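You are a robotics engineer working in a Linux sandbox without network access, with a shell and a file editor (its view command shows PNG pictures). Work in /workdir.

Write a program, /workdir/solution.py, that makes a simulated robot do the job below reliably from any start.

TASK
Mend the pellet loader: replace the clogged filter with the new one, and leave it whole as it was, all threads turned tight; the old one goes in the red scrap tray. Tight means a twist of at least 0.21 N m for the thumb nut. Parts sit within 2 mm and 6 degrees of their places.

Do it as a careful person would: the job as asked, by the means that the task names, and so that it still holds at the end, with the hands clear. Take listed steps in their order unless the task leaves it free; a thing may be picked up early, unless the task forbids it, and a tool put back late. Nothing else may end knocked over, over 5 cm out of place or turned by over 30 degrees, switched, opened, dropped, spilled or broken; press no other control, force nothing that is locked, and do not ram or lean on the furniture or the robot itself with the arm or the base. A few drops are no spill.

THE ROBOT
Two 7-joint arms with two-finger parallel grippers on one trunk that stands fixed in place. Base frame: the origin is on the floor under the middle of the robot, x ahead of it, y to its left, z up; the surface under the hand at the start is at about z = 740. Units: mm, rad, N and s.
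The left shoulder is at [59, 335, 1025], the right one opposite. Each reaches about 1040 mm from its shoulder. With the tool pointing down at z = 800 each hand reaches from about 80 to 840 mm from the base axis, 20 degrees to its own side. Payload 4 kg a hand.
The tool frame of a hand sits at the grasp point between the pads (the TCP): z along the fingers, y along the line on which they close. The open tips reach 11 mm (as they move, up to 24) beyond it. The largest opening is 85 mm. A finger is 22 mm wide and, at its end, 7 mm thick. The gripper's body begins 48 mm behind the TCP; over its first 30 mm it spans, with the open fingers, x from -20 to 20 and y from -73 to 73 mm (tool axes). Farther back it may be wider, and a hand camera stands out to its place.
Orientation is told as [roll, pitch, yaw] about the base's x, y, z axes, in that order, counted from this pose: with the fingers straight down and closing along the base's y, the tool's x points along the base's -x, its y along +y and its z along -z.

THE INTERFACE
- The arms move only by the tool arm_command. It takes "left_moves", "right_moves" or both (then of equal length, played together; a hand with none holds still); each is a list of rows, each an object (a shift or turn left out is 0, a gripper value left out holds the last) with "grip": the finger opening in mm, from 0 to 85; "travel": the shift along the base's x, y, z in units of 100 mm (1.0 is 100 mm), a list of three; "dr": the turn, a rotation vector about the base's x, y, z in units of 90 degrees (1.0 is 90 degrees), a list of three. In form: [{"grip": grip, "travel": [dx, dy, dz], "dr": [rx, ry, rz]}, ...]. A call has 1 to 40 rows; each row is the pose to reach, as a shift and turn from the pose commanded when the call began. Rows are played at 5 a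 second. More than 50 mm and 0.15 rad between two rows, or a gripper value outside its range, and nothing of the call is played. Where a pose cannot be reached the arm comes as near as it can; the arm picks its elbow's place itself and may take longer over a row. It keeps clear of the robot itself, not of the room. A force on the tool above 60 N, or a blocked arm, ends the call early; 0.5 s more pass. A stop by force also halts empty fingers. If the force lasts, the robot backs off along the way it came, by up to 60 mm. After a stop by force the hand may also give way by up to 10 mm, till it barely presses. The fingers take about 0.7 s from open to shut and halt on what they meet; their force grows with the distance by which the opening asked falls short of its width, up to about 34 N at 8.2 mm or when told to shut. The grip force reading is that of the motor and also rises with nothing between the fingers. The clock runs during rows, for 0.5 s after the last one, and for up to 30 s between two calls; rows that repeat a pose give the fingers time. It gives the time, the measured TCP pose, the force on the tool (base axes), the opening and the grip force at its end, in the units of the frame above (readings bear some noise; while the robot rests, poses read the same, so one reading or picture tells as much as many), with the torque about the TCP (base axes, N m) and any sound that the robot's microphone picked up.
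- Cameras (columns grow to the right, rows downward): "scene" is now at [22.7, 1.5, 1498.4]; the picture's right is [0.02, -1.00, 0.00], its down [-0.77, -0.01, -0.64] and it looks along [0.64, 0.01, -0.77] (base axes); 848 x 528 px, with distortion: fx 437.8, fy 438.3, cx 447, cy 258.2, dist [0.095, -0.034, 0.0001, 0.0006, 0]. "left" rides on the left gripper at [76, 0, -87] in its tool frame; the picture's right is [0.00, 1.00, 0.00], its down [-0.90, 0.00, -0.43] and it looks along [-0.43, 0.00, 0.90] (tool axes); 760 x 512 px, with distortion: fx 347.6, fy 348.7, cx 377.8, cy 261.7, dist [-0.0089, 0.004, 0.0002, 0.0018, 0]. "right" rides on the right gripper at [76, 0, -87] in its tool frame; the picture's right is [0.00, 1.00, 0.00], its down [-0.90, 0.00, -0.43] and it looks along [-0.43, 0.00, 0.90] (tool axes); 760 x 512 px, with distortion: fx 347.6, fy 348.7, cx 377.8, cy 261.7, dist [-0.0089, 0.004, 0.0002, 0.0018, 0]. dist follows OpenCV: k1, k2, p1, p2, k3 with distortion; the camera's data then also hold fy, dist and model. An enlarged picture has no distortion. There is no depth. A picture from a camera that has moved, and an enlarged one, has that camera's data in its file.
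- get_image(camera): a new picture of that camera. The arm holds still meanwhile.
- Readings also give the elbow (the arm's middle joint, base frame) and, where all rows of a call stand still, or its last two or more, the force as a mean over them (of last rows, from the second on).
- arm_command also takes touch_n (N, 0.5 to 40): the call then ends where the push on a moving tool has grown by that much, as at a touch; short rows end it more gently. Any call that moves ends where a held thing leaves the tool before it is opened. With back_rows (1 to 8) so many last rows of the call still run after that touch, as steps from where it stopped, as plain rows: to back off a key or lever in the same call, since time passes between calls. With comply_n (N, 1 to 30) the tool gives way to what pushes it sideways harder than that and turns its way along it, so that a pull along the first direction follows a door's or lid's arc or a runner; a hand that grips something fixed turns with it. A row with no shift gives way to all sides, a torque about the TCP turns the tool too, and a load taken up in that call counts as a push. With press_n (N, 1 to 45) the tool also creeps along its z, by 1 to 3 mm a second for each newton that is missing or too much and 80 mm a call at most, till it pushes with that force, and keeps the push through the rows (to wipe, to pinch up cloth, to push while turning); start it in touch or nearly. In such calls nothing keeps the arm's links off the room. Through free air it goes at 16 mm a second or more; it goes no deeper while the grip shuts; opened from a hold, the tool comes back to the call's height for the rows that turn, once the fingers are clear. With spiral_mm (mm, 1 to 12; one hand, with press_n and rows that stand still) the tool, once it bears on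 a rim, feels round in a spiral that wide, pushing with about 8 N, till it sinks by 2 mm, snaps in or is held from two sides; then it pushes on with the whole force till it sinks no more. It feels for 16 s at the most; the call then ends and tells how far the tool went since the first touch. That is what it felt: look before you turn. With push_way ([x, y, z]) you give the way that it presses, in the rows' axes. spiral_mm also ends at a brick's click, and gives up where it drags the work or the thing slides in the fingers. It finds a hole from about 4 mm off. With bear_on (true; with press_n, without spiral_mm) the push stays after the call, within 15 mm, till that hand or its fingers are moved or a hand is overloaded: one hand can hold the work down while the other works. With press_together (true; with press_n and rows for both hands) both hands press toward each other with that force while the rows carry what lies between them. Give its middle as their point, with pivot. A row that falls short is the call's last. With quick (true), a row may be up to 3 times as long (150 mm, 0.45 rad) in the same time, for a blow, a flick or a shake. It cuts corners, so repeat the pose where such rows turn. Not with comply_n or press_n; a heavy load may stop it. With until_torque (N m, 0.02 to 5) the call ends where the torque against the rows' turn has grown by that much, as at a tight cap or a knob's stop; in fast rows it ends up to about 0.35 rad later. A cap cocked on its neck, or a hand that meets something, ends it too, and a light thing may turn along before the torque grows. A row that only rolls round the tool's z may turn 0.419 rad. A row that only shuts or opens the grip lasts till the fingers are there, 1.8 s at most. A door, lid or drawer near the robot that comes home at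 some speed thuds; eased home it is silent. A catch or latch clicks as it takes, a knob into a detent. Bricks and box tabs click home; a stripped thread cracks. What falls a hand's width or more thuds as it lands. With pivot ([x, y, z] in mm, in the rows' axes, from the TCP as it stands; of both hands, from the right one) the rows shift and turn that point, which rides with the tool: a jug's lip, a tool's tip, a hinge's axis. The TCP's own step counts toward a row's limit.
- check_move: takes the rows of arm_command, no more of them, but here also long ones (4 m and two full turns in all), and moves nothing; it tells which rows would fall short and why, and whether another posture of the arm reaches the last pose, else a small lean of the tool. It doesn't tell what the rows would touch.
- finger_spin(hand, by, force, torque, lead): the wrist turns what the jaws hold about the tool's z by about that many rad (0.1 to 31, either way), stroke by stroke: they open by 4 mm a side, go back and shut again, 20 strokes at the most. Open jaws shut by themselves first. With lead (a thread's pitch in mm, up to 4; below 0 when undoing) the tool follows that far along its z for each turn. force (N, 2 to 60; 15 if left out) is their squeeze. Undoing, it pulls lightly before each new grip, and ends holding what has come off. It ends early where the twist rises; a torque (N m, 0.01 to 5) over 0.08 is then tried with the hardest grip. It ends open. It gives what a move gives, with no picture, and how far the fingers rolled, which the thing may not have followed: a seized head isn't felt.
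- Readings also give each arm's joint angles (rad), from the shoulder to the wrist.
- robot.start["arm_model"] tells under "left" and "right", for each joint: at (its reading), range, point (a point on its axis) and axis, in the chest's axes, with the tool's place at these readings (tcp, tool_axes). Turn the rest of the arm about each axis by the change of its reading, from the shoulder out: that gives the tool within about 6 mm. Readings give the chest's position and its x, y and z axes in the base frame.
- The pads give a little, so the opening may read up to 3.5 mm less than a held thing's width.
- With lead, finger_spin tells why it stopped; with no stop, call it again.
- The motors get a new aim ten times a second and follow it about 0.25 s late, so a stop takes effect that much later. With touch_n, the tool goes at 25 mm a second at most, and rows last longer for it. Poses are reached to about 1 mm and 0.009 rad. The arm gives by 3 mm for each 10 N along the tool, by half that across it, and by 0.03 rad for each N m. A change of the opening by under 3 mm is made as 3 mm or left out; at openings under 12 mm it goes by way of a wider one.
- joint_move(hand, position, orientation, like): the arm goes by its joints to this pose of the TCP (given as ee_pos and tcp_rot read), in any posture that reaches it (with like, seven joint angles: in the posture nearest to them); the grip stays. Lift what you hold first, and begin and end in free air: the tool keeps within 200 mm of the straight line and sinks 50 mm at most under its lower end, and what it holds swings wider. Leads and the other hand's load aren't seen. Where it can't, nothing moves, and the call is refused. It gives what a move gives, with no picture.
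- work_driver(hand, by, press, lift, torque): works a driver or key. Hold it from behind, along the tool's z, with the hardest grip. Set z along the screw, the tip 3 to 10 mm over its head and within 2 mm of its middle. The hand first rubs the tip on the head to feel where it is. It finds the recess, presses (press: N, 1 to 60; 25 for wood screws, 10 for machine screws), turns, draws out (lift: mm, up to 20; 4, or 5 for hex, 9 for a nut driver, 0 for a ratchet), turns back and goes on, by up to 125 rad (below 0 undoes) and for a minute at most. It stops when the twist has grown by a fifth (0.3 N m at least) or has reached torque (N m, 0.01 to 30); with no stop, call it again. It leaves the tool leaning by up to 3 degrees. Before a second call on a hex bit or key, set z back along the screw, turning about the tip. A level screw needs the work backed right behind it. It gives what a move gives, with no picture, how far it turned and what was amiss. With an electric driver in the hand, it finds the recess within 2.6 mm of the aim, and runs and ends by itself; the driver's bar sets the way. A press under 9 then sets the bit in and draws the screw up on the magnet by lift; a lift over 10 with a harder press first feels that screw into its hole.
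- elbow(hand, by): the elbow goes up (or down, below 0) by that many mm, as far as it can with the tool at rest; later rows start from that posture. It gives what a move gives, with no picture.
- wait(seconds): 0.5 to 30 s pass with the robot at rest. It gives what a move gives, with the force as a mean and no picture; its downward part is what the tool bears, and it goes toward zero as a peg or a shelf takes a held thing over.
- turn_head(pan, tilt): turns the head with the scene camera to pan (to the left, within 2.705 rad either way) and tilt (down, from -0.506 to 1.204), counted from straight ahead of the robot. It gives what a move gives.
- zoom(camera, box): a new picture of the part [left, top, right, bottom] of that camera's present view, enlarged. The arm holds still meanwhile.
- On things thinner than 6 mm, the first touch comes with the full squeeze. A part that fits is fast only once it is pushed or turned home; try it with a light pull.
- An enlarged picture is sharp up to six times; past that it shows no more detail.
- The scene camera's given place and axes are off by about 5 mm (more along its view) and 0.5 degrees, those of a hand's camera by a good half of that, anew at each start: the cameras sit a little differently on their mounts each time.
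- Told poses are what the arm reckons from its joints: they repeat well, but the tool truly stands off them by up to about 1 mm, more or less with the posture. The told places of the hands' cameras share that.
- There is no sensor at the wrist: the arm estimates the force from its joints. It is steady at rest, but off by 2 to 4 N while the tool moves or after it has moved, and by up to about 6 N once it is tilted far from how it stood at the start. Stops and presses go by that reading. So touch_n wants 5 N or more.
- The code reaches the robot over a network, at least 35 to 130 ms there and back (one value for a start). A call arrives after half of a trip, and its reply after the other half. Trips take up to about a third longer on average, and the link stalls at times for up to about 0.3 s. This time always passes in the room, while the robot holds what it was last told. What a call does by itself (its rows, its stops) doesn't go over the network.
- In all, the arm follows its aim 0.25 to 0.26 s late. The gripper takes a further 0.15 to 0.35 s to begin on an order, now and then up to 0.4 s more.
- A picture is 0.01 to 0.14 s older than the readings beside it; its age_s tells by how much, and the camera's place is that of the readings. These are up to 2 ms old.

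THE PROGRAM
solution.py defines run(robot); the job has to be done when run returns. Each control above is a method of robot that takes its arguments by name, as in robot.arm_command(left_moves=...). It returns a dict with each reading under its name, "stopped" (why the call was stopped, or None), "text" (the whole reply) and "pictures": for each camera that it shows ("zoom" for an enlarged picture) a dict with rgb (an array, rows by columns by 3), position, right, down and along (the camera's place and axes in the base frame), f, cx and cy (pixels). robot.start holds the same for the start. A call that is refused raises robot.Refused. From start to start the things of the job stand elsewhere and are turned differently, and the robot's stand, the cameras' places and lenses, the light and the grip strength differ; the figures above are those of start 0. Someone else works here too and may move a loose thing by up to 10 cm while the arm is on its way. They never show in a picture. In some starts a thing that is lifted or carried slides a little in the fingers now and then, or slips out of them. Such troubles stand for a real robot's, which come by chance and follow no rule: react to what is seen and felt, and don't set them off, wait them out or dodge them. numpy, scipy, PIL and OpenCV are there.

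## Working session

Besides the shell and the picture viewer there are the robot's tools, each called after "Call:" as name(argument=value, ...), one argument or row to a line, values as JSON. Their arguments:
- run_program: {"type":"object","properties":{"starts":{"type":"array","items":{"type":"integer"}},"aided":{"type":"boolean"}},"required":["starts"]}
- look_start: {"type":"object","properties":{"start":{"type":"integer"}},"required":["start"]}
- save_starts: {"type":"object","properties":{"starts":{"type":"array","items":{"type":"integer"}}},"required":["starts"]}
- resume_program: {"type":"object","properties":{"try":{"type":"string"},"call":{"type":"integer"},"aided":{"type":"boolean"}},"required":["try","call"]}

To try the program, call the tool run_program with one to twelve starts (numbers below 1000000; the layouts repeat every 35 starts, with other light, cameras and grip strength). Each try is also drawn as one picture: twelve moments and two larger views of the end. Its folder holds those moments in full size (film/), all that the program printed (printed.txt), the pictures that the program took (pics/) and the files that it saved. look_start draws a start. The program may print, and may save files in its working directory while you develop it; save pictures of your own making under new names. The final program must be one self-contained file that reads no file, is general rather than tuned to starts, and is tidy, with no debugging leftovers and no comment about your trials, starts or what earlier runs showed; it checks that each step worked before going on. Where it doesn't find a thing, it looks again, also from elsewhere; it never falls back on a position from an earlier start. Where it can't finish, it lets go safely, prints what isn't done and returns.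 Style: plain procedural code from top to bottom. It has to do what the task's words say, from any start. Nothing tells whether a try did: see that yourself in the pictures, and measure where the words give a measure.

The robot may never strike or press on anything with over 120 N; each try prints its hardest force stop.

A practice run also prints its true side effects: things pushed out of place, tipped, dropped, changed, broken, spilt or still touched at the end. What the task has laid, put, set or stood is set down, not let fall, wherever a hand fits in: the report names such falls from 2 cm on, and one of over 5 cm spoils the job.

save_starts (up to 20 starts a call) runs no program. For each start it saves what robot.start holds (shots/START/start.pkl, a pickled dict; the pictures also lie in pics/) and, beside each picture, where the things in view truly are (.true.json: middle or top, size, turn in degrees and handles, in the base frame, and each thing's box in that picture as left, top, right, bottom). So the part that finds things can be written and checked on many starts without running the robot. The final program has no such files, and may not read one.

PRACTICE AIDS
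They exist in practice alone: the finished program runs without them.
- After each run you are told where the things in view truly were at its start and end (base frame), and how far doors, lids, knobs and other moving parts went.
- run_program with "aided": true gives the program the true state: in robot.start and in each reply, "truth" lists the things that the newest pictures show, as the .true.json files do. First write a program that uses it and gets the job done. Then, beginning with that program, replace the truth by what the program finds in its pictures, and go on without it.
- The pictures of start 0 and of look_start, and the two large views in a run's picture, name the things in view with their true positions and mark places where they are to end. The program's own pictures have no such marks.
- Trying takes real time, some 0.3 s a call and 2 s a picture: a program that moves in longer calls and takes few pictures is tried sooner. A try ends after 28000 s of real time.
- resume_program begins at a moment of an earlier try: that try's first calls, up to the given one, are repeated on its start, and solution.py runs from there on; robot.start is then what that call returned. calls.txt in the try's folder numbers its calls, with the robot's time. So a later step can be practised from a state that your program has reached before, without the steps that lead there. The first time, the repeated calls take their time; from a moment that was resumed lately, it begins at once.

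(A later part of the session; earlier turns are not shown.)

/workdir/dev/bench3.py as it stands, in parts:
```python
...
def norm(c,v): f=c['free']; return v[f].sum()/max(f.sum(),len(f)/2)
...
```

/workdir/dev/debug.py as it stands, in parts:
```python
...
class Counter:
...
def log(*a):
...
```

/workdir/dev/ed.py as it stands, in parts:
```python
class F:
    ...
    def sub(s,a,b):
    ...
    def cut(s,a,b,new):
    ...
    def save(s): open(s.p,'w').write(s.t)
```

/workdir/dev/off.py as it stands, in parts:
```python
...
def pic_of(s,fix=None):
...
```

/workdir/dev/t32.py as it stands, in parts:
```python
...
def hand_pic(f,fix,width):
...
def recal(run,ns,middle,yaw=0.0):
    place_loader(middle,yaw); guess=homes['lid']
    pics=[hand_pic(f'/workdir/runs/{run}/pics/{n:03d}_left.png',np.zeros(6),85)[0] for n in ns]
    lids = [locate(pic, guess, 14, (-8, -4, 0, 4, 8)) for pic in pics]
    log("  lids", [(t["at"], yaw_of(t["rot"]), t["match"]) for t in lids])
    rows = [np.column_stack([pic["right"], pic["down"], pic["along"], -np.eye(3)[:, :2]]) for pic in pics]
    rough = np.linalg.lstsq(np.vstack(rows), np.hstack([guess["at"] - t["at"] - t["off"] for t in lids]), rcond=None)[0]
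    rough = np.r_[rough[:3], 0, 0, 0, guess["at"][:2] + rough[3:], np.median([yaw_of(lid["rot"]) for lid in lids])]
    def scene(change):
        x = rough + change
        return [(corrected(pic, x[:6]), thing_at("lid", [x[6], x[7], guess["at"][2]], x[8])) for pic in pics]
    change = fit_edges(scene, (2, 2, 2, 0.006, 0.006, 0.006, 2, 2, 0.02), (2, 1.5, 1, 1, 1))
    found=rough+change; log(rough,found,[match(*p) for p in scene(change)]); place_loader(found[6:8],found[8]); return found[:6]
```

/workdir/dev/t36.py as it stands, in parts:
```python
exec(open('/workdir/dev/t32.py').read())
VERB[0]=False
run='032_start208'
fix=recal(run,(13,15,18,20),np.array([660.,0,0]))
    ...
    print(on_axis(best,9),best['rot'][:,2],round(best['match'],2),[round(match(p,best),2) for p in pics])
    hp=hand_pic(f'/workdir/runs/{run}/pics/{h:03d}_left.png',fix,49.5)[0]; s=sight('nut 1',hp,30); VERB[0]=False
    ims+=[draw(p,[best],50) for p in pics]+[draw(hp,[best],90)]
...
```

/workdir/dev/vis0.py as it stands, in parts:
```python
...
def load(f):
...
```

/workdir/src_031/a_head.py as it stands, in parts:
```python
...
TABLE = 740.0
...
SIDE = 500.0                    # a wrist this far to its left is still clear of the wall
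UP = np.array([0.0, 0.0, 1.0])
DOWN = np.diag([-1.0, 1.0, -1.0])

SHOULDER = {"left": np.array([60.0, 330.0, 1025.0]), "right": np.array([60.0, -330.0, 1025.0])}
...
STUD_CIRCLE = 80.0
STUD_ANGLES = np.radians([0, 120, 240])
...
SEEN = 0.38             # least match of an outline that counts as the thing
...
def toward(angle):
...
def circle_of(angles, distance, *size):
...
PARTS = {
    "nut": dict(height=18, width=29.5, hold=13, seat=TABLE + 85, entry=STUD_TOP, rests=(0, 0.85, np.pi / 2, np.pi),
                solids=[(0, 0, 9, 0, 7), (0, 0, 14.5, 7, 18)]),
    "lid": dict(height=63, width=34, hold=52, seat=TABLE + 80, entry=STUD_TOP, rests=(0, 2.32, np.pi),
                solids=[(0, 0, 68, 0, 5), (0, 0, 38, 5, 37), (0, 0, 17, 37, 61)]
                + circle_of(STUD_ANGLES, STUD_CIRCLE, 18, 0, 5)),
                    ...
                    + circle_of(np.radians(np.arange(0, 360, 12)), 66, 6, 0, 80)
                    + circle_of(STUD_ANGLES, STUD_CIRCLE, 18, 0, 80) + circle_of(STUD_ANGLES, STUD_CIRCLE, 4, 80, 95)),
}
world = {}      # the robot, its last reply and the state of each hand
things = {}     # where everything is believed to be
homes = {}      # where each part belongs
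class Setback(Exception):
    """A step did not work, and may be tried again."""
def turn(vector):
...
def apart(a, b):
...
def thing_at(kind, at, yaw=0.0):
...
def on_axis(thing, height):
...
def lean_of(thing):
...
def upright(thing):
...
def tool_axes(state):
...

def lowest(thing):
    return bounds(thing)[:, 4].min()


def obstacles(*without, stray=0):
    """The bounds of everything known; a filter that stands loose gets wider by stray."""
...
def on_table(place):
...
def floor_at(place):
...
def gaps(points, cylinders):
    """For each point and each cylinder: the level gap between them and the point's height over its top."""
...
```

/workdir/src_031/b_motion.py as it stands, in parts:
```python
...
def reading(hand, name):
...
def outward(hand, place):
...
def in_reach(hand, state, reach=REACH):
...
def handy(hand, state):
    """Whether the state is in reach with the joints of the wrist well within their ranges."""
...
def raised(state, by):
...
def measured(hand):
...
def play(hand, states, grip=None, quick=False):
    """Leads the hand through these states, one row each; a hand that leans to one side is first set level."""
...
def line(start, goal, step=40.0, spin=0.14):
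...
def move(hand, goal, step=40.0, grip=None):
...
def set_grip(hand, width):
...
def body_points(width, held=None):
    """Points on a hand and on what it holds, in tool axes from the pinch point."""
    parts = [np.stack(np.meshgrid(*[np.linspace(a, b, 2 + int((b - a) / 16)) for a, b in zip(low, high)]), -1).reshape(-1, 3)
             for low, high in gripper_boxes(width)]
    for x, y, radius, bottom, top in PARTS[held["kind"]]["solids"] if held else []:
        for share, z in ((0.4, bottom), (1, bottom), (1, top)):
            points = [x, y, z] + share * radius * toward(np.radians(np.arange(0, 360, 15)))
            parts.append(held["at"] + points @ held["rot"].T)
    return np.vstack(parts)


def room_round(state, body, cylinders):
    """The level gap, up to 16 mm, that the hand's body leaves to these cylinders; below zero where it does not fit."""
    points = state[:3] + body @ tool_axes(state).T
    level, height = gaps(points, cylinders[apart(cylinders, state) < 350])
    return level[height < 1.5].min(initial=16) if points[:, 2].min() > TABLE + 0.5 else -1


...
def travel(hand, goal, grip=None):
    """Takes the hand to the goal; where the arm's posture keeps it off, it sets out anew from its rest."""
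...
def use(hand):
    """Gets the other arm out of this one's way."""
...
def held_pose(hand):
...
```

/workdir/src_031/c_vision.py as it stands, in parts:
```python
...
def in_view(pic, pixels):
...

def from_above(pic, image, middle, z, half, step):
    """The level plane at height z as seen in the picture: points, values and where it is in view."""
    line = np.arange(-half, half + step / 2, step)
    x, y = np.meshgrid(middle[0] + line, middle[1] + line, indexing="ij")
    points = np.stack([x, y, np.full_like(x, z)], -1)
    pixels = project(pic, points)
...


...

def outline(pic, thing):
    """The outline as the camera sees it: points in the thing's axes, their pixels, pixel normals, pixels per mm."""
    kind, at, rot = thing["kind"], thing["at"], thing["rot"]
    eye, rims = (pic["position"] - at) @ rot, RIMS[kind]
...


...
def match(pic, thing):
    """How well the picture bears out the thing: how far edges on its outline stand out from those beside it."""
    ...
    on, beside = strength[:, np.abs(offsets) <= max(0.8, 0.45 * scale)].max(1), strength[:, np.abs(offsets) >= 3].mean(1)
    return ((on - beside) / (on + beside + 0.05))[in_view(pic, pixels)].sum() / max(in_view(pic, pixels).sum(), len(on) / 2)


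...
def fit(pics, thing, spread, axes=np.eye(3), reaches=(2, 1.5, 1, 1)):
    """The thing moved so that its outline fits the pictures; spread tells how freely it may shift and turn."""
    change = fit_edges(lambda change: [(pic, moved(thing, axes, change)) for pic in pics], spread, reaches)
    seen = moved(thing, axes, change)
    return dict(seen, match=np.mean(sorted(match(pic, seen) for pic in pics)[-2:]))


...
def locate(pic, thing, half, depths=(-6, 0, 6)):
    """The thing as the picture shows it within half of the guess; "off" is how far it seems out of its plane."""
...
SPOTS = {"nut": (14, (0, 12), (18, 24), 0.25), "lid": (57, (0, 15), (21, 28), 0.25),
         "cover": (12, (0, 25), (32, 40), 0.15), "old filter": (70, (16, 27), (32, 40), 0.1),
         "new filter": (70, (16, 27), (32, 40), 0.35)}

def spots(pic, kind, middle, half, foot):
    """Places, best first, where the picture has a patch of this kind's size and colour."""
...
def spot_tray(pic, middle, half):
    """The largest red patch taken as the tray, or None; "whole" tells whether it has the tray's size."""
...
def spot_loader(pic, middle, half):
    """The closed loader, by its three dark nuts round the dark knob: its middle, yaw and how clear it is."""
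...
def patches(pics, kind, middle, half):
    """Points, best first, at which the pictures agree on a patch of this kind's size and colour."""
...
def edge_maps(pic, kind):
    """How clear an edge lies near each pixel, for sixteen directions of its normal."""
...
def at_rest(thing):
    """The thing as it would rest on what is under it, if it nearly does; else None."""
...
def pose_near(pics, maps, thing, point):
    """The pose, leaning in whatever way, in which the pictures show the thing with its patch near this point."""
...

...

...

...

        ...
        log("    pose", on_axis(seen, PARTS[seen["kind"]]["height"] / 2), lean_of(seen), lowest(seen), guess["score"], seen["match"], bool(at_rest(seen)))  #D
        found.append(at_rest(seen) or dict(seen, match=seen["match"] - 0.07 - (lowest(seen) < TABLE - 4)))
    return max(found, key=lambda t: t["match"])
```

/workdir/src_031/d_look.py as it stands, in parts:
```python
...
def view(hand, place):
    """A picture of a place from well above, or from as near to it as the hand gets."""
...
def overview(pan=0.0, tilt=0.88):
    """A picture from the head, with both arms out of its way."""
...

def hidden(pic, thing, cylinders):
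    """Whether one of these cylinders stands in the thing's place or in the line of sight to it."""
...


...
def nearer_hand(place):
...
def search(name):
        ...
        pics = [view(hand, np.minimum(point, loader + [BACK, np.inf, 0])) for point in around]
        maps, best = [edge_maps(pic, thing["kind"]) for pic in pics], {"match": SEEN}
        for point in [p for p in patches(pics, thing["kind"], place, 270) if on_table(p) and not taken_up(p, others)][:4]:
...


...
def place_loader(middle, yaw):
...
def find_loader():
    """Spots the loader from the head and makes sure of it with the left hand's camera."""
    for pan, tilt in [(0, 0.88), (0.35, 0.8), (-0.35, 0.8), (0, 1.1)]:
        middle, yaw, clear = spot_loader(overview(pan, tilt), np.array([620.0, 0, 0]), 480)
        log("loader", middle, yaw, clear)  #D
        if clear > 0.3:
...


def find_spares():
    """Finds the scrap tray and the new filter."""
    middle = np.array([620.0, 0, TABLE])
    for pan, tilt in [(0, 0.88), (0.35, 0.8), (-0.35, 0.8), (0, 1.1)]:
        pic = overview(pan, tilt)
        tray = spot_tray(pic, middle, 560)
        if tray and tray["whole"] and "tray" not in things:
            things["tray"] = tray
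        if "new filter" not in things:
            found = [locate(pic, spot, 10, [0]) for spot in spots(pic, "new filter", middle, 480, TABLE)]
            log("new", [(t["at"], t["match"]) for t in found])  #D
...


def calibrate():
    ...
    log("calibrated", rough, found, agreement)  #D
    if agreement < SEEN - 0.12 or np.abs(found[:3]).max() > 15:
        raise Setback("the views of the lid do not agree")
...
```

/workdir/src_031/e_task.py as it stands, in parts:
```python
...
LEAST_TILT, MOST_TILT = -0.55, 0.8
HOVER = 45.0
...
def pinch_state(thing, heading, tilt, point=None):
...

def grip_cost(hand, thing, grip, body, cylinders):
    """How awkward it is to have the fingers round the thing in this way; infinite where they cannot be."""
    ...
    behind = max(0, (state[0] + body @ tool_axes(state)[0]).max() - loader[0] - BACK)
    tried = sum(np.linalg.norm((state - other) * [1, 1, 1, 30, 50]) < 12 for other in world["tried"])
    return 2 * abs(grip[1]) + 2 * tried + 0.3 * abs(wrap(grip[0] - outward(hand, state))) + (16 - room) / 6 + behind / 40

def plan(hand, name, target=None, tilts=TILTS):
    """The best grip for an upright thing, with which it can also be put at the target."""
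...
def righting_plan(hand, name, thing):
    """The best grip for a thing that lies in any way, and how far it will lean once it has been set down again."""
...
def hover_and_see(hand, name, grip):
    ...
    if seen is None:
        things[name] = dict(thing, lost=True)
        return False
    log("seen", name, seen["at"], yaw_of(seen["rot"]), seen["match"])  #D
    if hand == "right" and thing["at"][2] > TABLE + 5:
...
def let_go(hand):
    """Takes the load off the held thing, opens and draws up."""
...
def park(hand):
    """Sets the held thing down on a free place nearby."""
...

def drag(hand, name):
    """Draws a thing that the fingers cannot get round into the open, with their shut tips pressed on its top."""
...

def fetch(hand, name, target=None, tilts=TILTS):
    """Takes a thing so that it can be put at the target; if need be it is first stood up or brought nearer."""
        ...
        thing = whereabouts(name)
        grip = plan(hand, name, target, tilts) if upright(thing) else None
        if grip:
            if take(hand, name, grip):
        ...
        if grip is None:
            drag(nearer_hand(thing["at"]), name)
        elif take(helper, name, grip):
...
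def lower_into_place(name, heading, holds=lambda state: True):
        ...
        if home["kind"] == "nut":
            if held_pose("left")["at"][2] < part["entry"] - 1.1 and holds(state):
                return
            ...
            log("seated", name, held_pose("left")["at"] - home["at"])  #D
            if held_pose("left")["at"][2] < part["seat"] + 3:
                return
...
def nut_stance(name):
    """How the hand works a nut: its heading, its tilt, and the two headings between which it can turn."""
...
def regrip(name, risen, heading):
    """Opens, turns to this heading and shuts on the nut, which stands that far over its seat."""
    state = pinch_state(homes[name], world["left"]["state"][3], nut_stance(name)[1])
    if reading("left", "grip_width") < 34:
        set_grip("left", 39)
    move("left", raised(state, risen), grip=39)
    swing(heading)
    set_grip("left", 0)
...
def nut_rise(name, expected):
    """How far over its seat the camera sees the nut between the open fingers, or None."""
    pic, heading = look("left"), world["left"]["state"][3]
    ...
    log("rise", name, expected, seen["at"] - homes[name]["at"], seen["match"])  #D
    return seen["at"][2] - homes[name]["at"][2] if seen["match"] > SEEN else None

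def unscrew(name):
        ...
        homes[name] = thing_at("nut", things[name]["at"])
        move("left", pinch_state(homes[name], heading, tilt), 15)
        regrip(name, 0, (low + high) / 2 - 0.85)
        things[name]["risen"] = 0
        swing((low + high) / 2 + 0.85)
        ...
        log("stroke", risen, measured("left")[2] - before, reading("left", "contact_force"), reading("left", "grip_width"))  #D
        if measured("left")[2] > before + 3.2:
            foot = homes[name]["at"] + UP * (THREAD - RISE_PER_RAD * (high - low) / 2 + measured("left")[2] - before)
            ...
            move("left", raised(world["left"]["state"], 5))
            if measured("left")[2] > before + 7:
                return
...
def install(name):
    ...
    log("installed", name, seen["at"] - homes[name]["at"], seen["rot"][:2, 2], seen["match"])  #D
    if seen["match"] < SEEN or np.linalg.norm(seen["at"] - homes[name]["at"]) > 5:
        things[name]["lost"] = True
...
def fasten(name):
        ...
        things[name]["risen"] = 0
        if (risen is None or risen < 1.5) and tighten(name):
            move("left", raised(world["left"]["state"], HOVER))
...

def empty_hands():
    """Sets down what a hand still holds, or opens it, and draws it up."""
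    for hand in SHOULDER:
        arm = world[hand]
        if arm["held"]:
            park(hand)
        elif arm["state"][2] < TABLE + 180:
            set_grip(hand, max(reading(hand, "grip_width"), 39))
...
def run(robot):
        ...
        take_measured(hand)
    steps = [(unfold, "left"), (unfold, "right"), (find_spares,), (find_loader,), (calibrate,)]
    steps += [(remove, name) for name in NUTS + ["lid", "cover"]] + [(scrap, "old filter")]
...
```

View /workdir/pics/m.png

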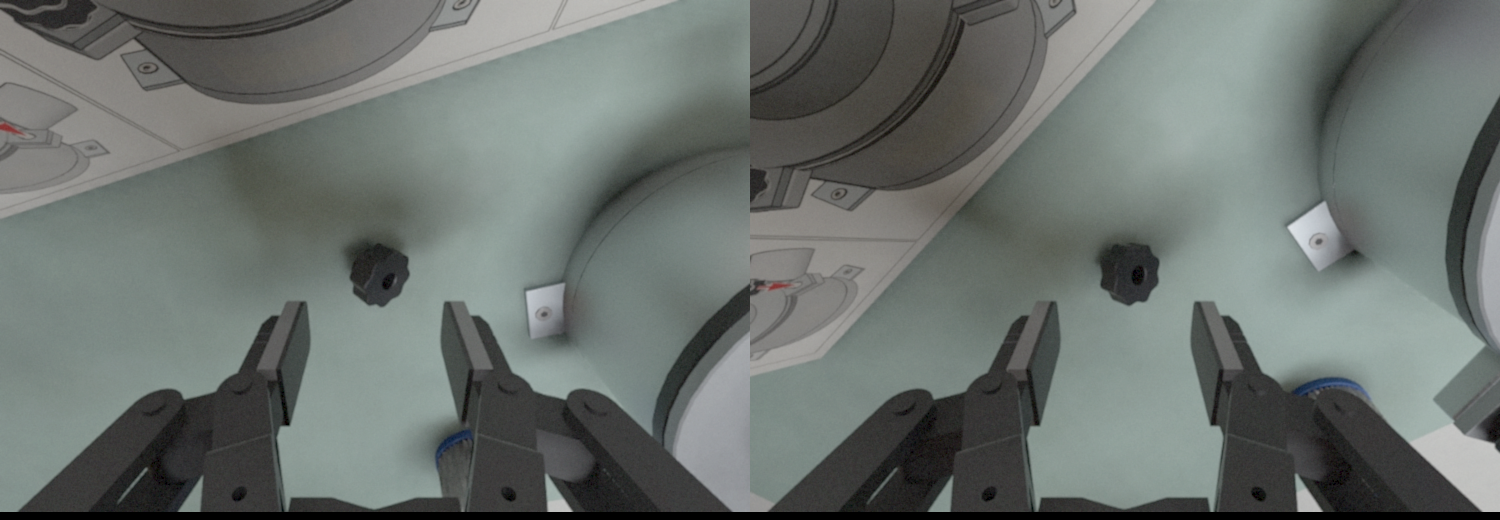

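```bash
cd /workdir && cat dev/ed.py; cat > dev/e6.py <<'E'
exec(open('/workdir/dev/ed.py').read())
a=F('/workdir/src/a_head.py')
a.sub('''circle_of(STUD_ANGLES, STUD_CIRCLE, 18, 0, 80) +''','''circle_of(STUD_ANGLES, STUD_CIRCLE, 18, 62, 80) +''')
a.sub('''UP = np.array([0.0, 0.0, 1.0])
''','''AHEAD = np.array([620.0, 0.0, TABLE])   # the middle of what the arms reach on the table
UP = np.array([0.0, 0.0, 1.0])
''')
a.sub('''def lowest(thing):''','''def surface(thing):
    """Points round the solids of a thing."""
    rings = [[x, y, z] + share * radius * toward(np.radians(np.arange(0, 360, 15)))
             for x, y, radius, bottom, top in PARTS[thing["kind"]]["solids"] for share, z in ((0.4, bottom), (1, bottom), (1, top))]
    return thing["at"] + np.vstack(rings) @ thing["rot"].T


def lowest(thing):''')
a.s+='''

def roofed(name):
    """Whether something juts out over a thing on the table, so that it cannot be lifted straight up."""
    points, cylinders = surface(things[name]), obstacles(name)
    under = (gaps(points, cylinders)[0] < -1) & (points[:, 2:] < np.minimum(cylinders[:, 4] - 5, TABLE + 60))
    return under.any() and lowest(things[name]) < TABLE + 8
'''
a.save()
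b=F('/workdir/src/b_motion.py')
b.sub('''    for x, y, radius, bottom, top in PARTS[held["kind"]]["solids"] if held else []:
        for share, z in ((0.4, bottom), (1, bottom), (1, top)):
            points = [x, y, z] + share * radius * toward(np.radians(np.arange(0, 360, 15)))
            parts.append(held["at"] + points @ held["rot"].T)
    return np.vstack(parts)
''','''    return np.vstack(parts + [surface(held)] if held else parts)
''')
b.sub('''def room_round(state, body, cylinders):
    """The level gap, up to 16 mm, that the hand's body leaves to these cylinders; below zero where it does not fit."""
    points = state[:3] + body @ tool_axes(state).T
    level, height = gaps(points, cylinders[apart(cylinders, state) < 350])
    return level[height < 1.5].min(initial=16) if points[:, 2].min() > TABLE + 0.5 else -1
''','''def room_round(state, body, cylinders, from_above=True):
    """The level gap, up to 16 mm, that the hand's body leaves to these cylinders; below zero where it does not fit."""
    points, cylinders = state[:3] + body @ tool_axes(state).T, cylinders[apart(cylinders, state) < 350]
    level, height = gaps(points, cylinders)
    beside = (height < 1.5) & (from_above | (points[:, 2:] > cylinders[:, 4] - 5))
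    return level[beside].min(initial=16) if points[:, 2].min() > TABLE + 0.5 else -1
'''.replace('from_above','overhead'))
b.save()
c=F('/workdir/src/c_vision.py')
c.sub('''    return ((on - beside) / (on + beside + 0.05))[in_view(pic, pixels)].sum() / max(in_view(pic, pixels).sum(), len(on) / 2)
''','''    clear = ((on - beside) / (on + beside + 0.05))[in_view(pic, pixels)]
    return FAINT.get(thing["kind"], 1) * clear.sum() / max(len(clear), len(on) / 2)
''')
c.sub('''

def outline(pic, thing):''','''FAINT = {"lid": 1.2}    # grey on grey, the lid's edges stand out less than those of other things


def outline(pic, thing):''')
c.sub('''"cover": (12, (0, 25), (32, 40), 0.15)''','''"cover": (12, (0, 25), (32, 40), 0.12)''')
c.sub('''"new filter": (70, (16, 27), (32, 40), 0.35)''','''"new filter": (70, (16, 27), (32, 40), 0.15)''')
c.save()
d=F('/workdir/src/d_look.py')
d.sub('''def hidden(pic''','''def survey():
    """Pictures of the table, one after the other: from the head turned this way and that, then from the hands."""
    for pan, tilt in [(0, 0.88), (0.35, 0.8), (-0.35, 0.8), (0, 1.1)]:
        yield overview(pan, tilt)
    for place in AHEAD + [(0, 200, 0), (0, 0, 0), (0, -250, 0)]:
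        yield view("left" if place[1] >= 0 else "right", place)


def hidden(pic''')
d.sub('''    """Spots the loader from the head and makes sure of it with the left hand's camera."""
    for pan, tilt in [(0, 0.88), (0.35, 0.8), (-0.35, 0.8), (0, 1.1)]:
        middle, yaw, clear = spot_loader(overview(pan, tilt), np.array([620.0, 0, 0]), 480)
''','''    """Spots the loader and makes sure of it from straight above."""
    for pic in survey():
        middle, yaw, clear = spot_loader(pic, AHEAD, 480)
''')
d.sub('''    middle = np.array([620.0, 0, TABLE])
    for pan, tilt in [(0, 0.88), (0.35, 0.8), (-0.35, 0.8), (0, 1.1)]:
        pic = overview(pan, tilt)
        tray = spot_tray(pic, middle, 560)
''','''    for pic in survey():
        tray = spot_tray(pic, AHEAD, 560)
''')
d.sub('''for spot in spots(pic, "new filter", middle, 480, TABLE)]''','''for spot in spots(pic, "new filter", AHEAD, 480, TABLE) if on_table(spot["at"])]''')
d.sub("agreement < SEEN - 0.12","agreement < SEEN - 0.07")
d.save()
e=F('/workdir/src/e_task.py')
i,j=e.s.index('def drag(hand, name):'),e.s.index('def fetch(')
e.s=e.s[:i]+'''def raking_plan(hand, name):
    """The states from and to which the shut fingers can push a thing into the open, and how awkward that is."""
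    thing, body, cylinders, best = things[name], body_points(0), obstacles(name), (np.inf, None, None)
    points, with_thing = surface(thing), obstacles()
    middle = np.r_[points.mean(0)[:2], floor_at(thing["at"]) + 6]
    low = cylinders[cylinders[:, 4] < middle[2] + 40]
    for way in toward(np.arange(16) * np.pi / 8):
        room = [min(gaps(points + far * way, low)[0].min(), 60) for far in (0, 15, 30, 45)]
        back = ((middle - points) @ way).max()
        for tilt in np.linspace(LEAST_TILT, MOST_TILT, 10) if min(room) > min(room[0], 0) - 2 else []:
            cost = 20 * abs(tilt) + 0.2 * apart(middle + 45 * way, SHOULDER[hand]) - room[-1]
            for heading in outward(hand, middle) + np.arange(-2, 2.1, 0.25) if cost < best[0] else []:
                tip = np.array([*(middle + 11 * abs(np.sin(tilt)) * UP), heading, tilt])
                tip[:3] -= 7.5 * tool_axes(tip)[:, 2]
                start, end = (tip + [*(far * way), 0, 0] for far in (-back - 17, -back + 35))
                if (all(in_reach(hand, raised(state, by)) for state in (start, end) for by in (0, HOVER))
                        and min(room_round(start, body, with_thing), room_round(end, body, cylinders)) > 1
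                        and all(room_round(state, body, cylinders, False) > 1 for state in line(start, end, 13))):
                    best = min(best, (cost + 30 * (not handy(hand, start)), start, end), key=lambda option: option[0])
    return best


def rake(name):
    """Pushes a thing that the fingers cannot get round, or cannot lift, into the open."""
    hand, (_, start, end) = min(((hand, raking_plan(hand, name)) for hand in SHOULDER), key=lambda option: option[1][0])
    log("RAKE", name, hand, start, end)  #D
    things[name] = dict(things[name], lost=True)
    if start is None:
        raise Setback(f"there is no way to get the fingers to the {name}")
    use(hand)
    travel(hand, raised(start, HOVER), 0)
    move(hand, start, 12)
    log("raking", measured(hand) - start)  #D
    move(hand, end, 6)
    log("raked", measured(hand) - end, reading(hand, "contact_force"))  #D
    move(hand, raised(end + 0.06 * (start - end), HOVER), 25)


'''+e.s[j:]
e.sub('''        grip = plan(hand, name, target, tilts) if upright(thing) else None
''','''        if roofed(name):
            rake(name)
            continue
        grip = plan(hand, name, target, tilts) if upright(thing) else None
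''')
e.sub('''            drag(nearer_hand(thing["at"]), name)''','''            rake(name)''')
e.sub('''part["entry"] - 1.1 and''','''part["entry"] - 0.4 and''')
e.sub('''part["seat"] + 3:''','''part["seat"] + 4.5:''')
e.sub('''homes[name]["at"]) > 5:''','''homes[name]["at"]) > 6:''')
e.sub('''    state = pinch_state(homes[name], world["left"]["state"][3], nut_stance(name)[1])
    if reading("left", "grip_width") < 34:
        set_grip("left", 39)
    move("left", raised(state, risen), grip=39)
''','''    move("left", raised(pinch_state(homes[name], world["left"]["state"][3], nut_stance(name)[1]), risen))
    set_grip("left", 39)
''')
e.sub('''    """How far over its seat the camera sees the nut between the open fingers, or None."""''','''    """How much higher than at the outset the camera sees the nut between the open fingers, or None."""''')
e.sub('''    return seen["at"][2] - homes[name]["at"][2] if seen["match"] > SEEN else None''','''    return seen["at"][2] - homes[name]["at"][2] - homes[name].get("outset", 0) if seen["match"] > SEEN else None''')
e.sub('''        move("left", pinch_state(homes[name], heading, tilt), 15)
        regrip(name, 0,''','''        move("left", pinch_state(homes[name], heading, tilt), 15)
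        homes[name]["outset"] = nut_rise(name, 0) or 0
        regrip(name, 0,''')
e.sub("before + 3.2:","before + 2.3:")
e.sub("before + 7:","before + 5.5:")
e.sub("risen < 1.5)","risen < 3)")
e.sub('''def empty_hands():
    """Sets down what a hand still holds, or opens it, and draws it up."""
    for hand in SHOULDER:
        arm = world[hand]
        if arm["held"]:
            park(hand)
''','''def empty_hands(on_the_spot=False):
    """Sets down what a hand still holds, or opens it, and draws it up."""
    for hand in SHOULDER:
        arm = world[hand]
        if arm["held"] and on_the_spot:
            name = arm["held"]["name"]
            while measured(hand)[2] < arm["state"][2] + 3 and lowest(held_pose(hand)) > TABLE - 5:
                move(hand, raised(arm["state"], -6))
            let_go(hand)
            things[name]["lost"] = True
        elif arm["held"]:
            park(hand)
''')
e.sub('''                empty_hands()
''','''                empty_hands(attempt > 3)
''')
e.sub("(find_spares,), (find_loader,), (calibrate,)","(find_loader,), (find_spares,), (calibrate,)")
e.save()
E
python3 dev/e6.py && python3 dev/build.py && cat /tmp/b5.txt; cat dev/t23.py
```

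```text
class F:
    def __init__(s,p): s.p='/workdir/'+p; s.t=open(s.p).read()
    def sub(s,a,b):
        assert a in s.t,a
        s.t=s.t.replace(a,b); return s
    def cut(s,a,b,new):
        i=s.t.index(a); j=s.t.index(b,i) if b else len(s.t); s.t=s.t[:i]+new+s.t[j:]; return s
    def save(s): open(s.p,'w').write(s.t)
exec(open('/workdir/dev/sets.py').read())
S=shots('026_start50'); s=[s for s in S if s['n']>437][0]; pic_of(s); world.update(tried=[],blocked=[],side=600)
L=things['housing']['at']
def use(h): pass
def travel(h,g,grip=None): raise KeyError(g)
for pose in ('up','side'):
  for r in (84,100):
    row=''
    for a in range(0,360,15):
        t=thing_at('nut',L+r*toward(np.radians(a)),0)
        if pose=='side': t=dict(t,rot=turn(toward(np.radians(a))*np.pi/2)); t['at']=t['at']+[0,0,14.5]-9*t['rot'][:,2]
        things['nut 1']=t
        if pose=='up' and plan('left','nut 1',None,(0.35,)): c='P'
        elif righting_plan('left','nut 1',t)[0]: c='L'
        elif righting_plan('right','nut 1',t)[0]: c='R'
        else:
            t0=time.time()
            try: drag('left','nut 1')
            except KeyError as e: c='d%.1f'%e.args[0][4]
            except Setback: c='--'
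        row+=' %d:%s'%(a,c)
    print(pose,r,row,flush=True)
print(time.time()-t0)Traceback (most recent call last):
  File "/workdir/dev/e6.py", line 2, in <module>
    a=F('/workdir/src/a_head.py')
  File "<string>", line 2, in __init__
FileNotFoundError: [Errno 2] No such file or directory: '/workdir//workdir/src/a_head.py'
```

```bash
cd /workdir && sed -i "s#F('/workdir/src/#F('src/#; s/\ba\.s+=/a.t+=/; s/e\.s\b/e.t/g; s/'from_above','overhead'/'from_above','from_on_high'/" dev/e6.py && python3 dev/e6.py && python3 - <<'E'
exec(open('/workdir/dev/ed.py').read())
b=F('src/b_motion.py')
b.sub('from_on_high=True','sideways=False').sub('(from_on_high | (points[:, 2:] > cylinders[:, 4] - 5))','((points[:, 2:] > cylinders[:, 4] - 5) | (not sideways))')
b.sub('''below zero where it does not fit."""''','''below zero where it does not fit.

    Only a hand that comes sideways can get under an overhang."""''')
b.save()
F('src/e_task.py').sub('room_round(state, body, cylinders, False)','room_round(state, body, cylinders, sideways=True)').save()
E
python3 dev/build.py; cat > dev/t37.py <<'E'
exec(open('/workdir/dev/off.py').read())
world.update(tried=[],blocked=[])
for cx,cy,closed in ((660,0,False),(710,100,False),(710,100,True),(660,200,True)):
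  things.clear(); homes.clear(); place_loader([cx,cy],0); things['tray']=thing_at('tray',[cx+40,cy-330,740],np.pi/2); L=things['housing']['at']
  if not closed:
    for k in ['lid','cover','nut 2','nut 3']: del things[k]
  print(cx,cy,closed)
  for pose,r in (('up',88),('side',83),('side',100)):
    row=''; T=0
    for a in range(0,360,20):
        if 285<a<315: continue
        t=thing_at('nut',L+r*toward(np.radians(a)),0)
        if pose=='side': t=dict(t,rot=turn(toward(np.radians(a+90))*np.pi/2)); t['at']=t['at']+[0,0,14.5]-9*t['rot'][:,2]
        things['nut 1']=t; R=roofed('nut 1')
        if not R and pose=='up' and plan('left','nut 1',None,(0.35,)): c='P'
        elif not R and righting_plan('left','nut 1',t)[0]: c='L'
        elif not R and righting_plan('right','nut 1',t)[0]: c='R'
        else:
            t0=time.time(); h,(cost,s,e)=min(((hand, raking_plan(hand,'nut 1')) for hand in SHOULDER), key=lambda option: option[1][0]); T=max(T,time.time()-t0)
            c='--' if s is None else '%s%.1f>%d'%(h[0],s[4],np.degrees(np.arctan2(*(e-s)[1::-1])))
        row+=' %d%s%s'%(a,'^' if R else ':',c)
    print(' ',pose,r,row,'| %.0fs'%T,flush=True)
E
time python3 dev/t37.py; cat /tmp/b5.txt
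```

```text
1734 lines
660 0 False
  up 88  0^-- 20^-- 40:l0.7>-45 60:P 80:P 100^-- 120^-- 140^-- 160:P 180:P 200:P 220^-- 240^-- 260^-- 280:-- 320:-- 340^-- | 32s
  side 83  0^-- 20^-- 40:-- 60:L 80:L 100^-- 120^-- 140^-- 160:L 180:L 200:L 220^-- 240^-- 260^-- 280:-- 320:-- 340^-- | 29s
Still running in the background as job /tmp/bash_jobs.1000/f218b8240047 (pid 10693).
```

```bash
cd /workdir && kill -- -$(cat /tmp/bash_jobs.1000/f218b8240047/pid); python3 - <<'E'
exec(open('/workdir/dev/ed.py').read())
F('src/e_task.py').cut('def raking_plan(','def fetch(','''def raking_plan(name):
    """A hand, and the states between which its shut fingers can push a thing into the open."""
    points, body, others, everything = surface(things[name]), body_points(0), obstacles(name), obstacles()
    middle, options = np.r_[points.mean(0)[:2], floor_at(points[0]) + 6], []
    for way in toward(np.arange(24) * np.pi / 12):
        room = [min(gaps(points + far * way, others[others[:, 4] < TABLE + 50])[0].min(), 40) for far in (0, 15, 30, 45)]
        if min(room) > min(room[0], 0) - 2:
            options += [(20 * abs(tilt) + 0.2 * apart(middle + 45 * way, SHOULDER[hand]) - room[-1], hand, way, tilt)
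                        for hand in SHOULDER for tilt in np.linspace(LEAST_TILT, MOST_TILT, 8)]
    for _, hand, way, tilt in sorted(options, key=lambda option: option[0]):
        for heading in outward(hand, middle) + np.array(sorted(np.arange(-2, 2.1, 0.25), key=abs)):
            touch = np.array([*(middle + 11 * abs(np.sin(tilt)) * UP), heading, tilt])
            touch[:3] -= 7.5 * tool_axes(touch)[:, 2] + (((middle - points) @ way).max() + 10) * way
            end = touch + [*(45 * way), 0, 0]
            if in_reach(hand, end) and all(room_round(state, body, others, sideways=True) > 1 for state in line(end, touch, 15) + [end]):
                for start in (touch - [*(run_up * way), 0, 0] for run_up in (8, 20, 32)):
                    if in_reach(hand, start) and in_reach(hand, raised(start, HOVER)) and room_round(start, body, everything) > 1:
                        return hand, start, end
    raise Setback(f"there is no way to get the fingers to the {name}")


def rake(name):
    """Pushes a thing that the fingers cannot get round, or cannot lift, into the open."""
    things[name] = dict(things[name], lost=True)
    hand, start, end = raking_plan(name)
    log("RAKE", name, hand, start, end)  #D
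    use(hand)
    travel(hand, raised(start, HOVER), 0)
    play(hand, line(world[hand]["state"], start, 12) + line(start, end, 6))
    log("raked", measured(hand) - end, reading(hand, "contact_force"))  #D
    play(hand, line(end, start, 12) + line(start, raised(start, HOVER), 25))


''').save()
t=open('dev/t37.py').read()
t=t.replace("""t0=time.time(); h,(cost,s,e)=min(((hand, raking_plan(hand,'nut 1')) for hand in SHOULDER), key=lambda option: option[1][0]); T=max(T,time.time()-t0)
""","""t0=time.time()
            try: h,s,e=raking_plan('nut 1')
            except Setback: s=None
            T=max(T,time.time()-t0)
""").replace("(('up',88),('side',83),('side',100))","(('up',88),('side',100))").replace(",(710,100,True),(660,200,True))",",(660,200,True))")
open('dev/t37.py','w').write(t)
E
cat /tmp/b5.txt; timeout 560 python3 dev/t37.py
```

```text
161 [('nut', 77), ('lid', 28), ('cover', 25), ('old filter', 15), ('new filter', 16)]
660 0 False
  up 88  0^-- 20^-- 40:l0.8>-30 60:P 80:P 100^l0.8>165 120^l0.6>-165 140^l0.8>75 160:P 180:P 200:P 220^r0.8>-75 240^r0.6>165 260^r0.8>165 280:-- 320:-- 340^-- | 19s
  side 100  0^-- 20:l0.8>-44 40:l-0.4>-30 60:L 80:L 100:l-0.2>165 120^l-0.6>180 140:l0.2>74 160:L 180:L 200:L 220:r0.2>-74 240^r-0.6>180 260:r0.8>180 280:-- 320:-- 340:-- | 13s
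710 100 False
  up 88  0^-- 20^-- 40:-- 60:l0.8>135 80:P 100^l-0.4>180 120^l-0.6>-165 140^l0.8>75 160:P 180:P 200:P 220^r0.8>-75 240^r0.6>165 260^r0.8>165 280:-- 320:-- 340^-- | 19s
  side 100  0^-- 20:-- 40:l-0.6>-30 60:L 80:L 100:l-0.2>165 120^l0.4>180 140:l0.2>74 160:L 180:L 200:L 220:r0.2>-74 240^r0.6>180 260:r0.4>165 280:-- 320:-- 340:-- | 16s
660 200 True
  up 88  0^-- 20^-- 40:l0.8>-30 60:L 80:P 100^l-0.4>180 120^l-0.6>-165 140^l0.4>59 160:P 180:P 200:P 220^l0.8>-75 240^l0.6>165 260^l0.8>165 280:-- 320:-- 340^-- | 18s
```

```bash
cd /workdir && python3 - <<'E'
exec(open('/workdir/dev/ed.py').read())
e=F('src/e_task.py')
e.sub('''    tried = sum(np.linalg.norm((state - other) * [1, 1, 1, 30, 50]) < 12 for other in world["tried"])
    return 2 * abs(grip[1]) + 2 * tried +''','''    return 2 * abs(grip[1]) + 2 * tries_at(state) +''')
e.sub('''def grip_cost(''','''def tries_at(state):
    return sum(np.linalg.norm((state - other) * [1, 1, 1, 30, 50]) < 12 for other in world["tried"])


def grip_cost(''')
e.sub('''                    if in_reach(hand, start) and in_reach(hand, raised(start, HOVER)) and room_round(start, body, everything) > 1:
''','''                    reached = in_reach(hand, start) and in_reach(hand, raised(start, HOVER))
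                    if reached and not tries_at(start) and room_round(start, body, everything) > 1:
''')
e.sub('''    log("RAKE", name, hand, start, end)  #D
''','''    log("RAKE", name, hand, start, end)  #D
    world["tried"].append(start)
''')
e.save()
E
for i in $(seq 55); do grep -q done /tmp/b5.txt && break; sleep 10; done; cat /tmp/b5.txt
```

```text
161 [('nut', 77), ('lid', 28), ('cover', 25), ('old filter', 15), ('new filter', 16)]
done
```

```bash
cd /workdir && cat > dev/bench6.py <<'E'
exec(open('/workdir/dev/off.py').read())
from multiprocessing import Pool
cv2.setNumThreads(1)
def one(g):
    pics=[pic_of(s) for s in g['G']]; hov=pic_of(g['hover']) if g['hover'] else None; pic_of(g['G'][-1]); out=[]
    for c in g['cands']:
        r=at_rest(c); row=dict(free=c,mfree=[match(p,c) for p in pics],rest=r)
        if r:
            r2=fit(pics,r,(2,2,1,0,0,0.1),reaches=(1.5,1)); row.update(rest2=r2,mrest=[match(p,r2) for p in pics])
        if hov: row['hov']=locate(hov,r or c,12)['match']
        out.append(row)
    return dict(run=g['run'],n=g['n'],kind=g['kind'],truth=g['truth'],rows=out)
if __name__=='__main__':
    G=pickle.load(open('/workdir/dev/bench5.pkl','rb')); print('no patch',[(g['run'],g['n'],g['kind'],g['truth']['centre']) for g in G if not g['cands']])
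    with Pool(2) as P: R=P.map(one,[g for g in G if g['cands']],1)
    pickle.dump(R,open('/workdir/dev/bench6.pkl','wb'))
E
time timeout 570 python3 dev/bench6.py
```

```text
no patch [('026_start50', 447, 'nut', [739.0, 131.0, 749.0])]
real	8m52.553s
user	16m46.996s
sys	0m26.409s
```

```bash
cd /workdir && cat > dev/bench7.py <<'E'
exec(open('/workdir/dev/off.py').read())
import collections
R=pickle.load(open('/workdir/dev/bench6.pkl','rb'))
top=lambda m,k:np.mean(sorted(m)[-k:])
def V(kf,kr,pen,mix=0):
    def f(r):
        if r['rest']: return ((top(r['mrest'],kr)*(1-mix)+mix*top(r['mfree'],kr)) if kr else top(r['mfree'],kf)),(r['rest2'] if kr else r['rest'])
        return top(r['mfree'],kf)-pen-(lowest(r['free'])<TABLE-4),r['free']
    return f
for nm,f in dict(old=V(2,0,.07),old4=V(4,0,.07),r2=V(2,2,.07),r3=V(3,3,.07),r4=V(4,4,.07),r4b=V(4,4,.1),r4c=V(4,4,.04),mix4=V(4,4,.07,.5)).items():
    bad=[]; conf=collections.Counter()
    for g in R:
        r=max(g['rows'],key=lambda r:f(r)[0]); t=f(r)[1]; e=abs(np.degrees(lean_of(t))-g['truth']['tilt'])
        if 'filter' in g['kind']: e=min(e,abs(180-np.degrees(lean_of(t))-g['truth']['tilt']))
        if e>12: bad.append('%s:%d %s %d/%d'%(g['run'][:3]+g['run'][9:],g['n'],g['kind'][:3],np.degrees(lean_of(t)),g['truth']['tilt']))
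        if 'hov' in r: conf[r['hov']>SEEN]+=1
    print(nm,len(bad),dict(conf),bad)
print({k:sorted(g['truth']['tilt'] for g in R if g['kind']==k and g['truth']['tilt']>3) for k in ('nut','cover','lid')})
E
python3 dev/bench7.py
```

```text
old 5 {np.True_: 125, np.False_: 9} ['02449:296 cov 180/0', '02656:289 lid 10/144', '031155:392 nut 0/42', '031159:284 cov 180/0', '031162:317 cov 136/103']
old4 4 {np.True_: 125, np.False_: 9} ['02449:296 cov 180/0', '02656:289 lid 0/144', '031155:392 nut 0/42', '031162:317 cov 60/103']
r2 5 {np.True_: 124, np.False_: 10} ['02449:296 cov 180/0', '02656:289 lid 10/144', '02659:553 nut 0/47', '031155:392 nut 17/42', '031162:317 cov 60/103']
r3 4 {np.True_: 125, np.False_: 9} ['02449:296 cov 180/0', '02656:289 lid 0/144', '031155:392 nut 0/42', '031162:317 cov 60/103']
r4 3 {np.True_: 125, np.False_: 9} ['02656:289 lid 0/144', '031155:392 nut 0/42', '031162:317 cov 60/103']
r4b 3 {np.True_: 125, np.False_: 9} ['02656:289 lid 0/144', '031155:392 nut 0/42', '031162:317 cov 60/103']
r4c 3 {np.True_: 125, np.False_: 9} ['02656:289 lid 10/144', '031155:392 nut 0/42', '031162:317 cov 89/103']
mix4 3 {np.True_: 125, np.False_: 9} ['02656:289 lid 0/144', '031155:392 nut 0/42', '031162:317 cov 60/103']
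{'nut': [42, 47, 90, 90, 90, 90, 90, 90, 90, 90, 90, 90, 90, 90, 90, 90, 90, 90, 90, 180, 180, 180, 180, 180, 180, 180, 180, 180, 180, 180, 180, 180, 180, 180, 180, 180], 'cover': [103, 136, 136, 136, 137, 137, 137, 137], 'lid': [37, 133, 133, 133, 133, 133, 133, 133, 133, 133, 133, 144]}
```

```bash
cd /workdir && python3 - <<'E'
exec(open('/workdir/dev/ed.py').read())
c=F('src/c_vision.py')
c.sub('''    return dict(seen, match=np.mean(sorted(match(pic, seen) for pic in pics)[-2:]))
''','''    matches = sorted(match(pic, seen) for pic in pics)
    return dict(seen, match=np.mean(matches[-2:]), support=np.mean(matches))
''')
c.sub('''    """The thing moved so that its outline fits the pictures; spread tells how freely it may shift and turn."""''','''    """The thing moved so that its outline fits the pictures; spread tells how freely it may shift and turn.

    Its "match" is that of the two best pictures, its "support" that of all."""''')
c.sub('''        found.append(at_rest(seen) or dict(seen, match=seen["match"] - 0.07 - (lowest(seen) < TABLE - 4)))
    return max(found, key=lambda t: t["match"])''','''        if at_rest(seen):
            seen = fit(pics, at_rest(seen), (2, 2, 1, 0, 0, 0.1), reaches=(1.5, 1))
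        doubt = 0.07 + (lowest(seen) < TABLE - 4)
        found.append(at_rest(seen) or dict(seen, match=seen["match"] - doubt, support=seen["support"] - doubt))
    return max(found, key=lambda t: t["support"])''')
c.save()
d=F('src/d_look.py')
d.sub('''        maps, best = [edge_maps''','''        pics += thing.pop("close_ups", [])
        maps, best = [edge_maps''').save()
F('src/e_task.py').sub('''        things[name] = dict(thing, lost=True)
        return False
    log("seen"''','''        things[name] = dict(thing, lost=True, close_ups=[pic])
        return False
    log("seen"''').save()
E
cat >> dev/bench7.py <<'E'
f=V(4,4,.07); M=collections.defaultdict(list)
for g in R:
    r=max(g['rows'],key=lambda r:f(r)[0]); M[g['kind']].append((round(float(top(r['mrest'],2) if r['rest'] else top(r['mfree'],2)-.07),2),g['truth']['tilt']))
for k in M: print(k,sorted(M[k])[:8])
print([(g['run'],g['n'],g['kind'],g['truth']['tilt'],round(float(r['hov']),2)) for g in R for r in [max(g['rows'],key=lambda r:f(r)[0])] if r.get('hov',1)<.42])
E
python3 dev/bench7.py | tail -6; cat > dev/t38.py <<'E'
exec(open('/workdir/dev/t32.py').read())
VERB[0]=False
run='032_start208'
fix=recal(run,(13,15,18,20),np.array([660.,0,0]))
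things['tray']=thing_at('tray',[700,-330,740],np.pi/2)
def test(pics,hp,c,name='nut 1'):
    for P in (pics,pics+[hp]):
        maps=[edge_maps(p,'nut') for p in P]; p0=min(patches(P,'nut',c,60),key=lambda p:np.linalg.norm(p-c))
        b=pose_near(P,maps,things[name],p0); print(len(P),on_axis(b,9),'lean %.0f'%np.degrees(lean_of(b)),'m %.2f s %.2f hover %.2f'%(b['match'],b['support'],locate(hp,b,12)['match']),flush=True)
for g,h in (((248,250,252,254),257),((260,262,264,266),268)):
    test([hand_pic(f'/workdir/runs/{run}/pics/{n:03d}_left.png',fix,85)[0] for n in g],hand_pic(f'/workdir/runs/{run}/pics/{h:03d}_left.png',fix,49.5)[0],np.array([711,156,752.]))
for g in pickle.load(open('/workdir/dev/bench5.pkl','rb')):
    if g['kind']=='nut' and 20<g['truth']['tilt']<70 and g['hover']:
        print(g['run'],g['truth']['centre'],g['truth']['tilt']); test([pic_of(s) for s in g['G']],pic_of(g['hover']),np.array(g['truth']['centre']))
E
python3 dev/t38.py
```

```text
lid [(0.09, 144), (0.54, 37), (0.61, 133), (0.62, 133), (0.62, 133), (0.64, 0), (0.64, 0), (0.65, 0)]
nut [(0.36, 42), (0.44, 90), (0.44, 180), (0.45, 180), (0.46, 90), (0.46, 180), (0.46, 180), (0.46, 180)]
old filter [(0.38, 90), (0.48, 63), (0.57, 90), (0.58, 90), (0.58, 90), (0.63, 90), (0.64, 90), (0.67, 90)]
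cover [(0.33, 103), (0.76, 0), (0.76, 137), (0.77, 0), (0.77, 0), (0.77, 0), (0.78, 0), (0.8, 0)]
new filter [(0.65, 90), (0.65, 90), (0.68, 90), (0.68, 90), (0.72, 19), (0.73, 90), (0.74, 90), (0.74, 90)]
[('026_start49', 84, 'nut', 0, 0.14), ('026_start49', 280, 'nut', 90, 0.24), ('026_start54', 295, 'cover', 0, 0.06), ('026_start59', 118, 'nut', 180, 0.13), ('031_start155', 392, 'nut', 42, 0.21), ('031_start156', 171, 'lid', 0, 0.09), ('031_start157', 225, 'cover', 136, 0.3), ('031_start160', 113, 'nut', 0, 0.38), ('031_start160', 351, 'new filter', 0, 0.07)]
4 [712.18 156.93 752.7 ] lean 49 m 0.58 s 0.53 hover 0.43
5 [712.01 157.09 752.7 ] lean 49 m 0.59 s 0.52 hover 0.42
4 [712.31 156.98 752.7 ] lean 49 m 0.57 s 0.53 hover 0.33
5 [712.29 157.02 752.7 ] lean 49 m 0.59 s 0.49 hover 0.30
026_start59 [588.0, 169.0, 753.0] 47
4 [587.98 169.86 752.7 ] lean 49 m 0.56 s 0.52 hover 0.56
5 [587.75 169.94 752.7 ] lean 49 m 0.56 s 0.52 hover 0.56
031_start155 [618.0, 30.0, 752.0] 42
4 [618.01  28.38 749.  ] lean 0 m 0.36 s 0.27 hover 0.19
5 [619.05  30.7  752.7 ] lean 49 m 0.49 s 0.23 hover 0.12
```

```bash
cd /workdir && cat >> dev/bench7.py <<'E'
print('pre/post')
for g in R:
    r=max(g['rows'],key=lambda r:f(r)[0])
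    if r['rest'] and top(r['mfree'],2)-top(r['mrest'],2)>.05 or top(r['mfree'],2)<.47: print(g['run'],g['n'],g['kind'],g['truth']['centre'],g['truth']['tilt'],np.round(r['mfree'],2),np.round(r.get('mrest',[0]),2),'%.0f %.1f'%(np.degrees(lean_of(r['free'])),lowest(r['free'])),r.get('hov'))
E
python3 dev/bench7.py | sed -n '/pre.post/,$p'
```

```text
pre/post
024_start46 386 nut [569.0, 52.0, 749.0] 180 [0.47 0.36 0.36 0.43] [0.48 0.34 0.36 0.45] 174 739.6 0.49134075879966654
024_start50 344 old filter [970.0, -44.0, 768.0] 90 [-0.01  0.6   0.26  0.  ] [0.07 0.55 0.22 0.  ] 92 740.7 None
024_start52 367 nut [500.0, 112.0, 749.0] 180 [0.47 0.42 0.37 0.37] [0.46 0.41 0.36 0.36] 179 740.7 0.554043702747523
024_start59 206 nut [577.0, -61.0, 749.0] 180 [0.48 0.4  0.35 0.41] [0.5  0.39 0.35 0.42] 177 740.6 None
026_start49 240 nut [586.0, -100.0, 749.0] 180 [0.47 0.39 0.38 0.43] [0.52 0.47 0.39 0.43] 167 738.9 0.5634763585703009
026_start49 280 nut [625.0, -194.0, 754.0] 90 [0.   0.23 0.53 0.36] [0.   0.23 0.52 0.36] 90 740.1 0.23986380661324677
026_start56 289 lid [616.0, 452.0, 778.0] 144 [0.13 0.05 0.04 0.04] [0.13 0.02 0.04 0.05] 2 752.3 None
026_start59 118 nut [561.0, 93.0, 749.0] 180 [0.45 0.3  0.39 0.45] [0.45 0.31 0.39 0.47] 176 739.3 0.13081870286768102
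026_start59 531 nut [634.0, 95.0, 749.0] 180 [0.51 0.42 0.08 0.34] [0.51 0.4  0.08 0.34] 177 739.4 0.5293531680906968
031_start152 368 nut [680.0, 230.0, 755.0] 90 [0.48 0.42 0.22 0.16] [0.44 0.48 0.34 0.01] 102 738.4 None
031_start153 119 nut [525.0, 163.0, 749.0] 180 [0.4  0.44 0.41 0.47] [0.41 0.43 0.4  0.46] 176 740.6 0.5798215793287069
031_start155 392 nut [618.0, 30.0, 752.0] 42 [0.34 0.1  0.2  0.53] [0.35 0.12 0.22 0.37] 8 735.7 0.21119665597466658
031_start162 317 cover [618.0, 157.0, 781.0] 103 [ 0.38  0.3  -0.06  0.34] [ 0.4   0.27 -0.02  0.19] 58 758.8 None
```

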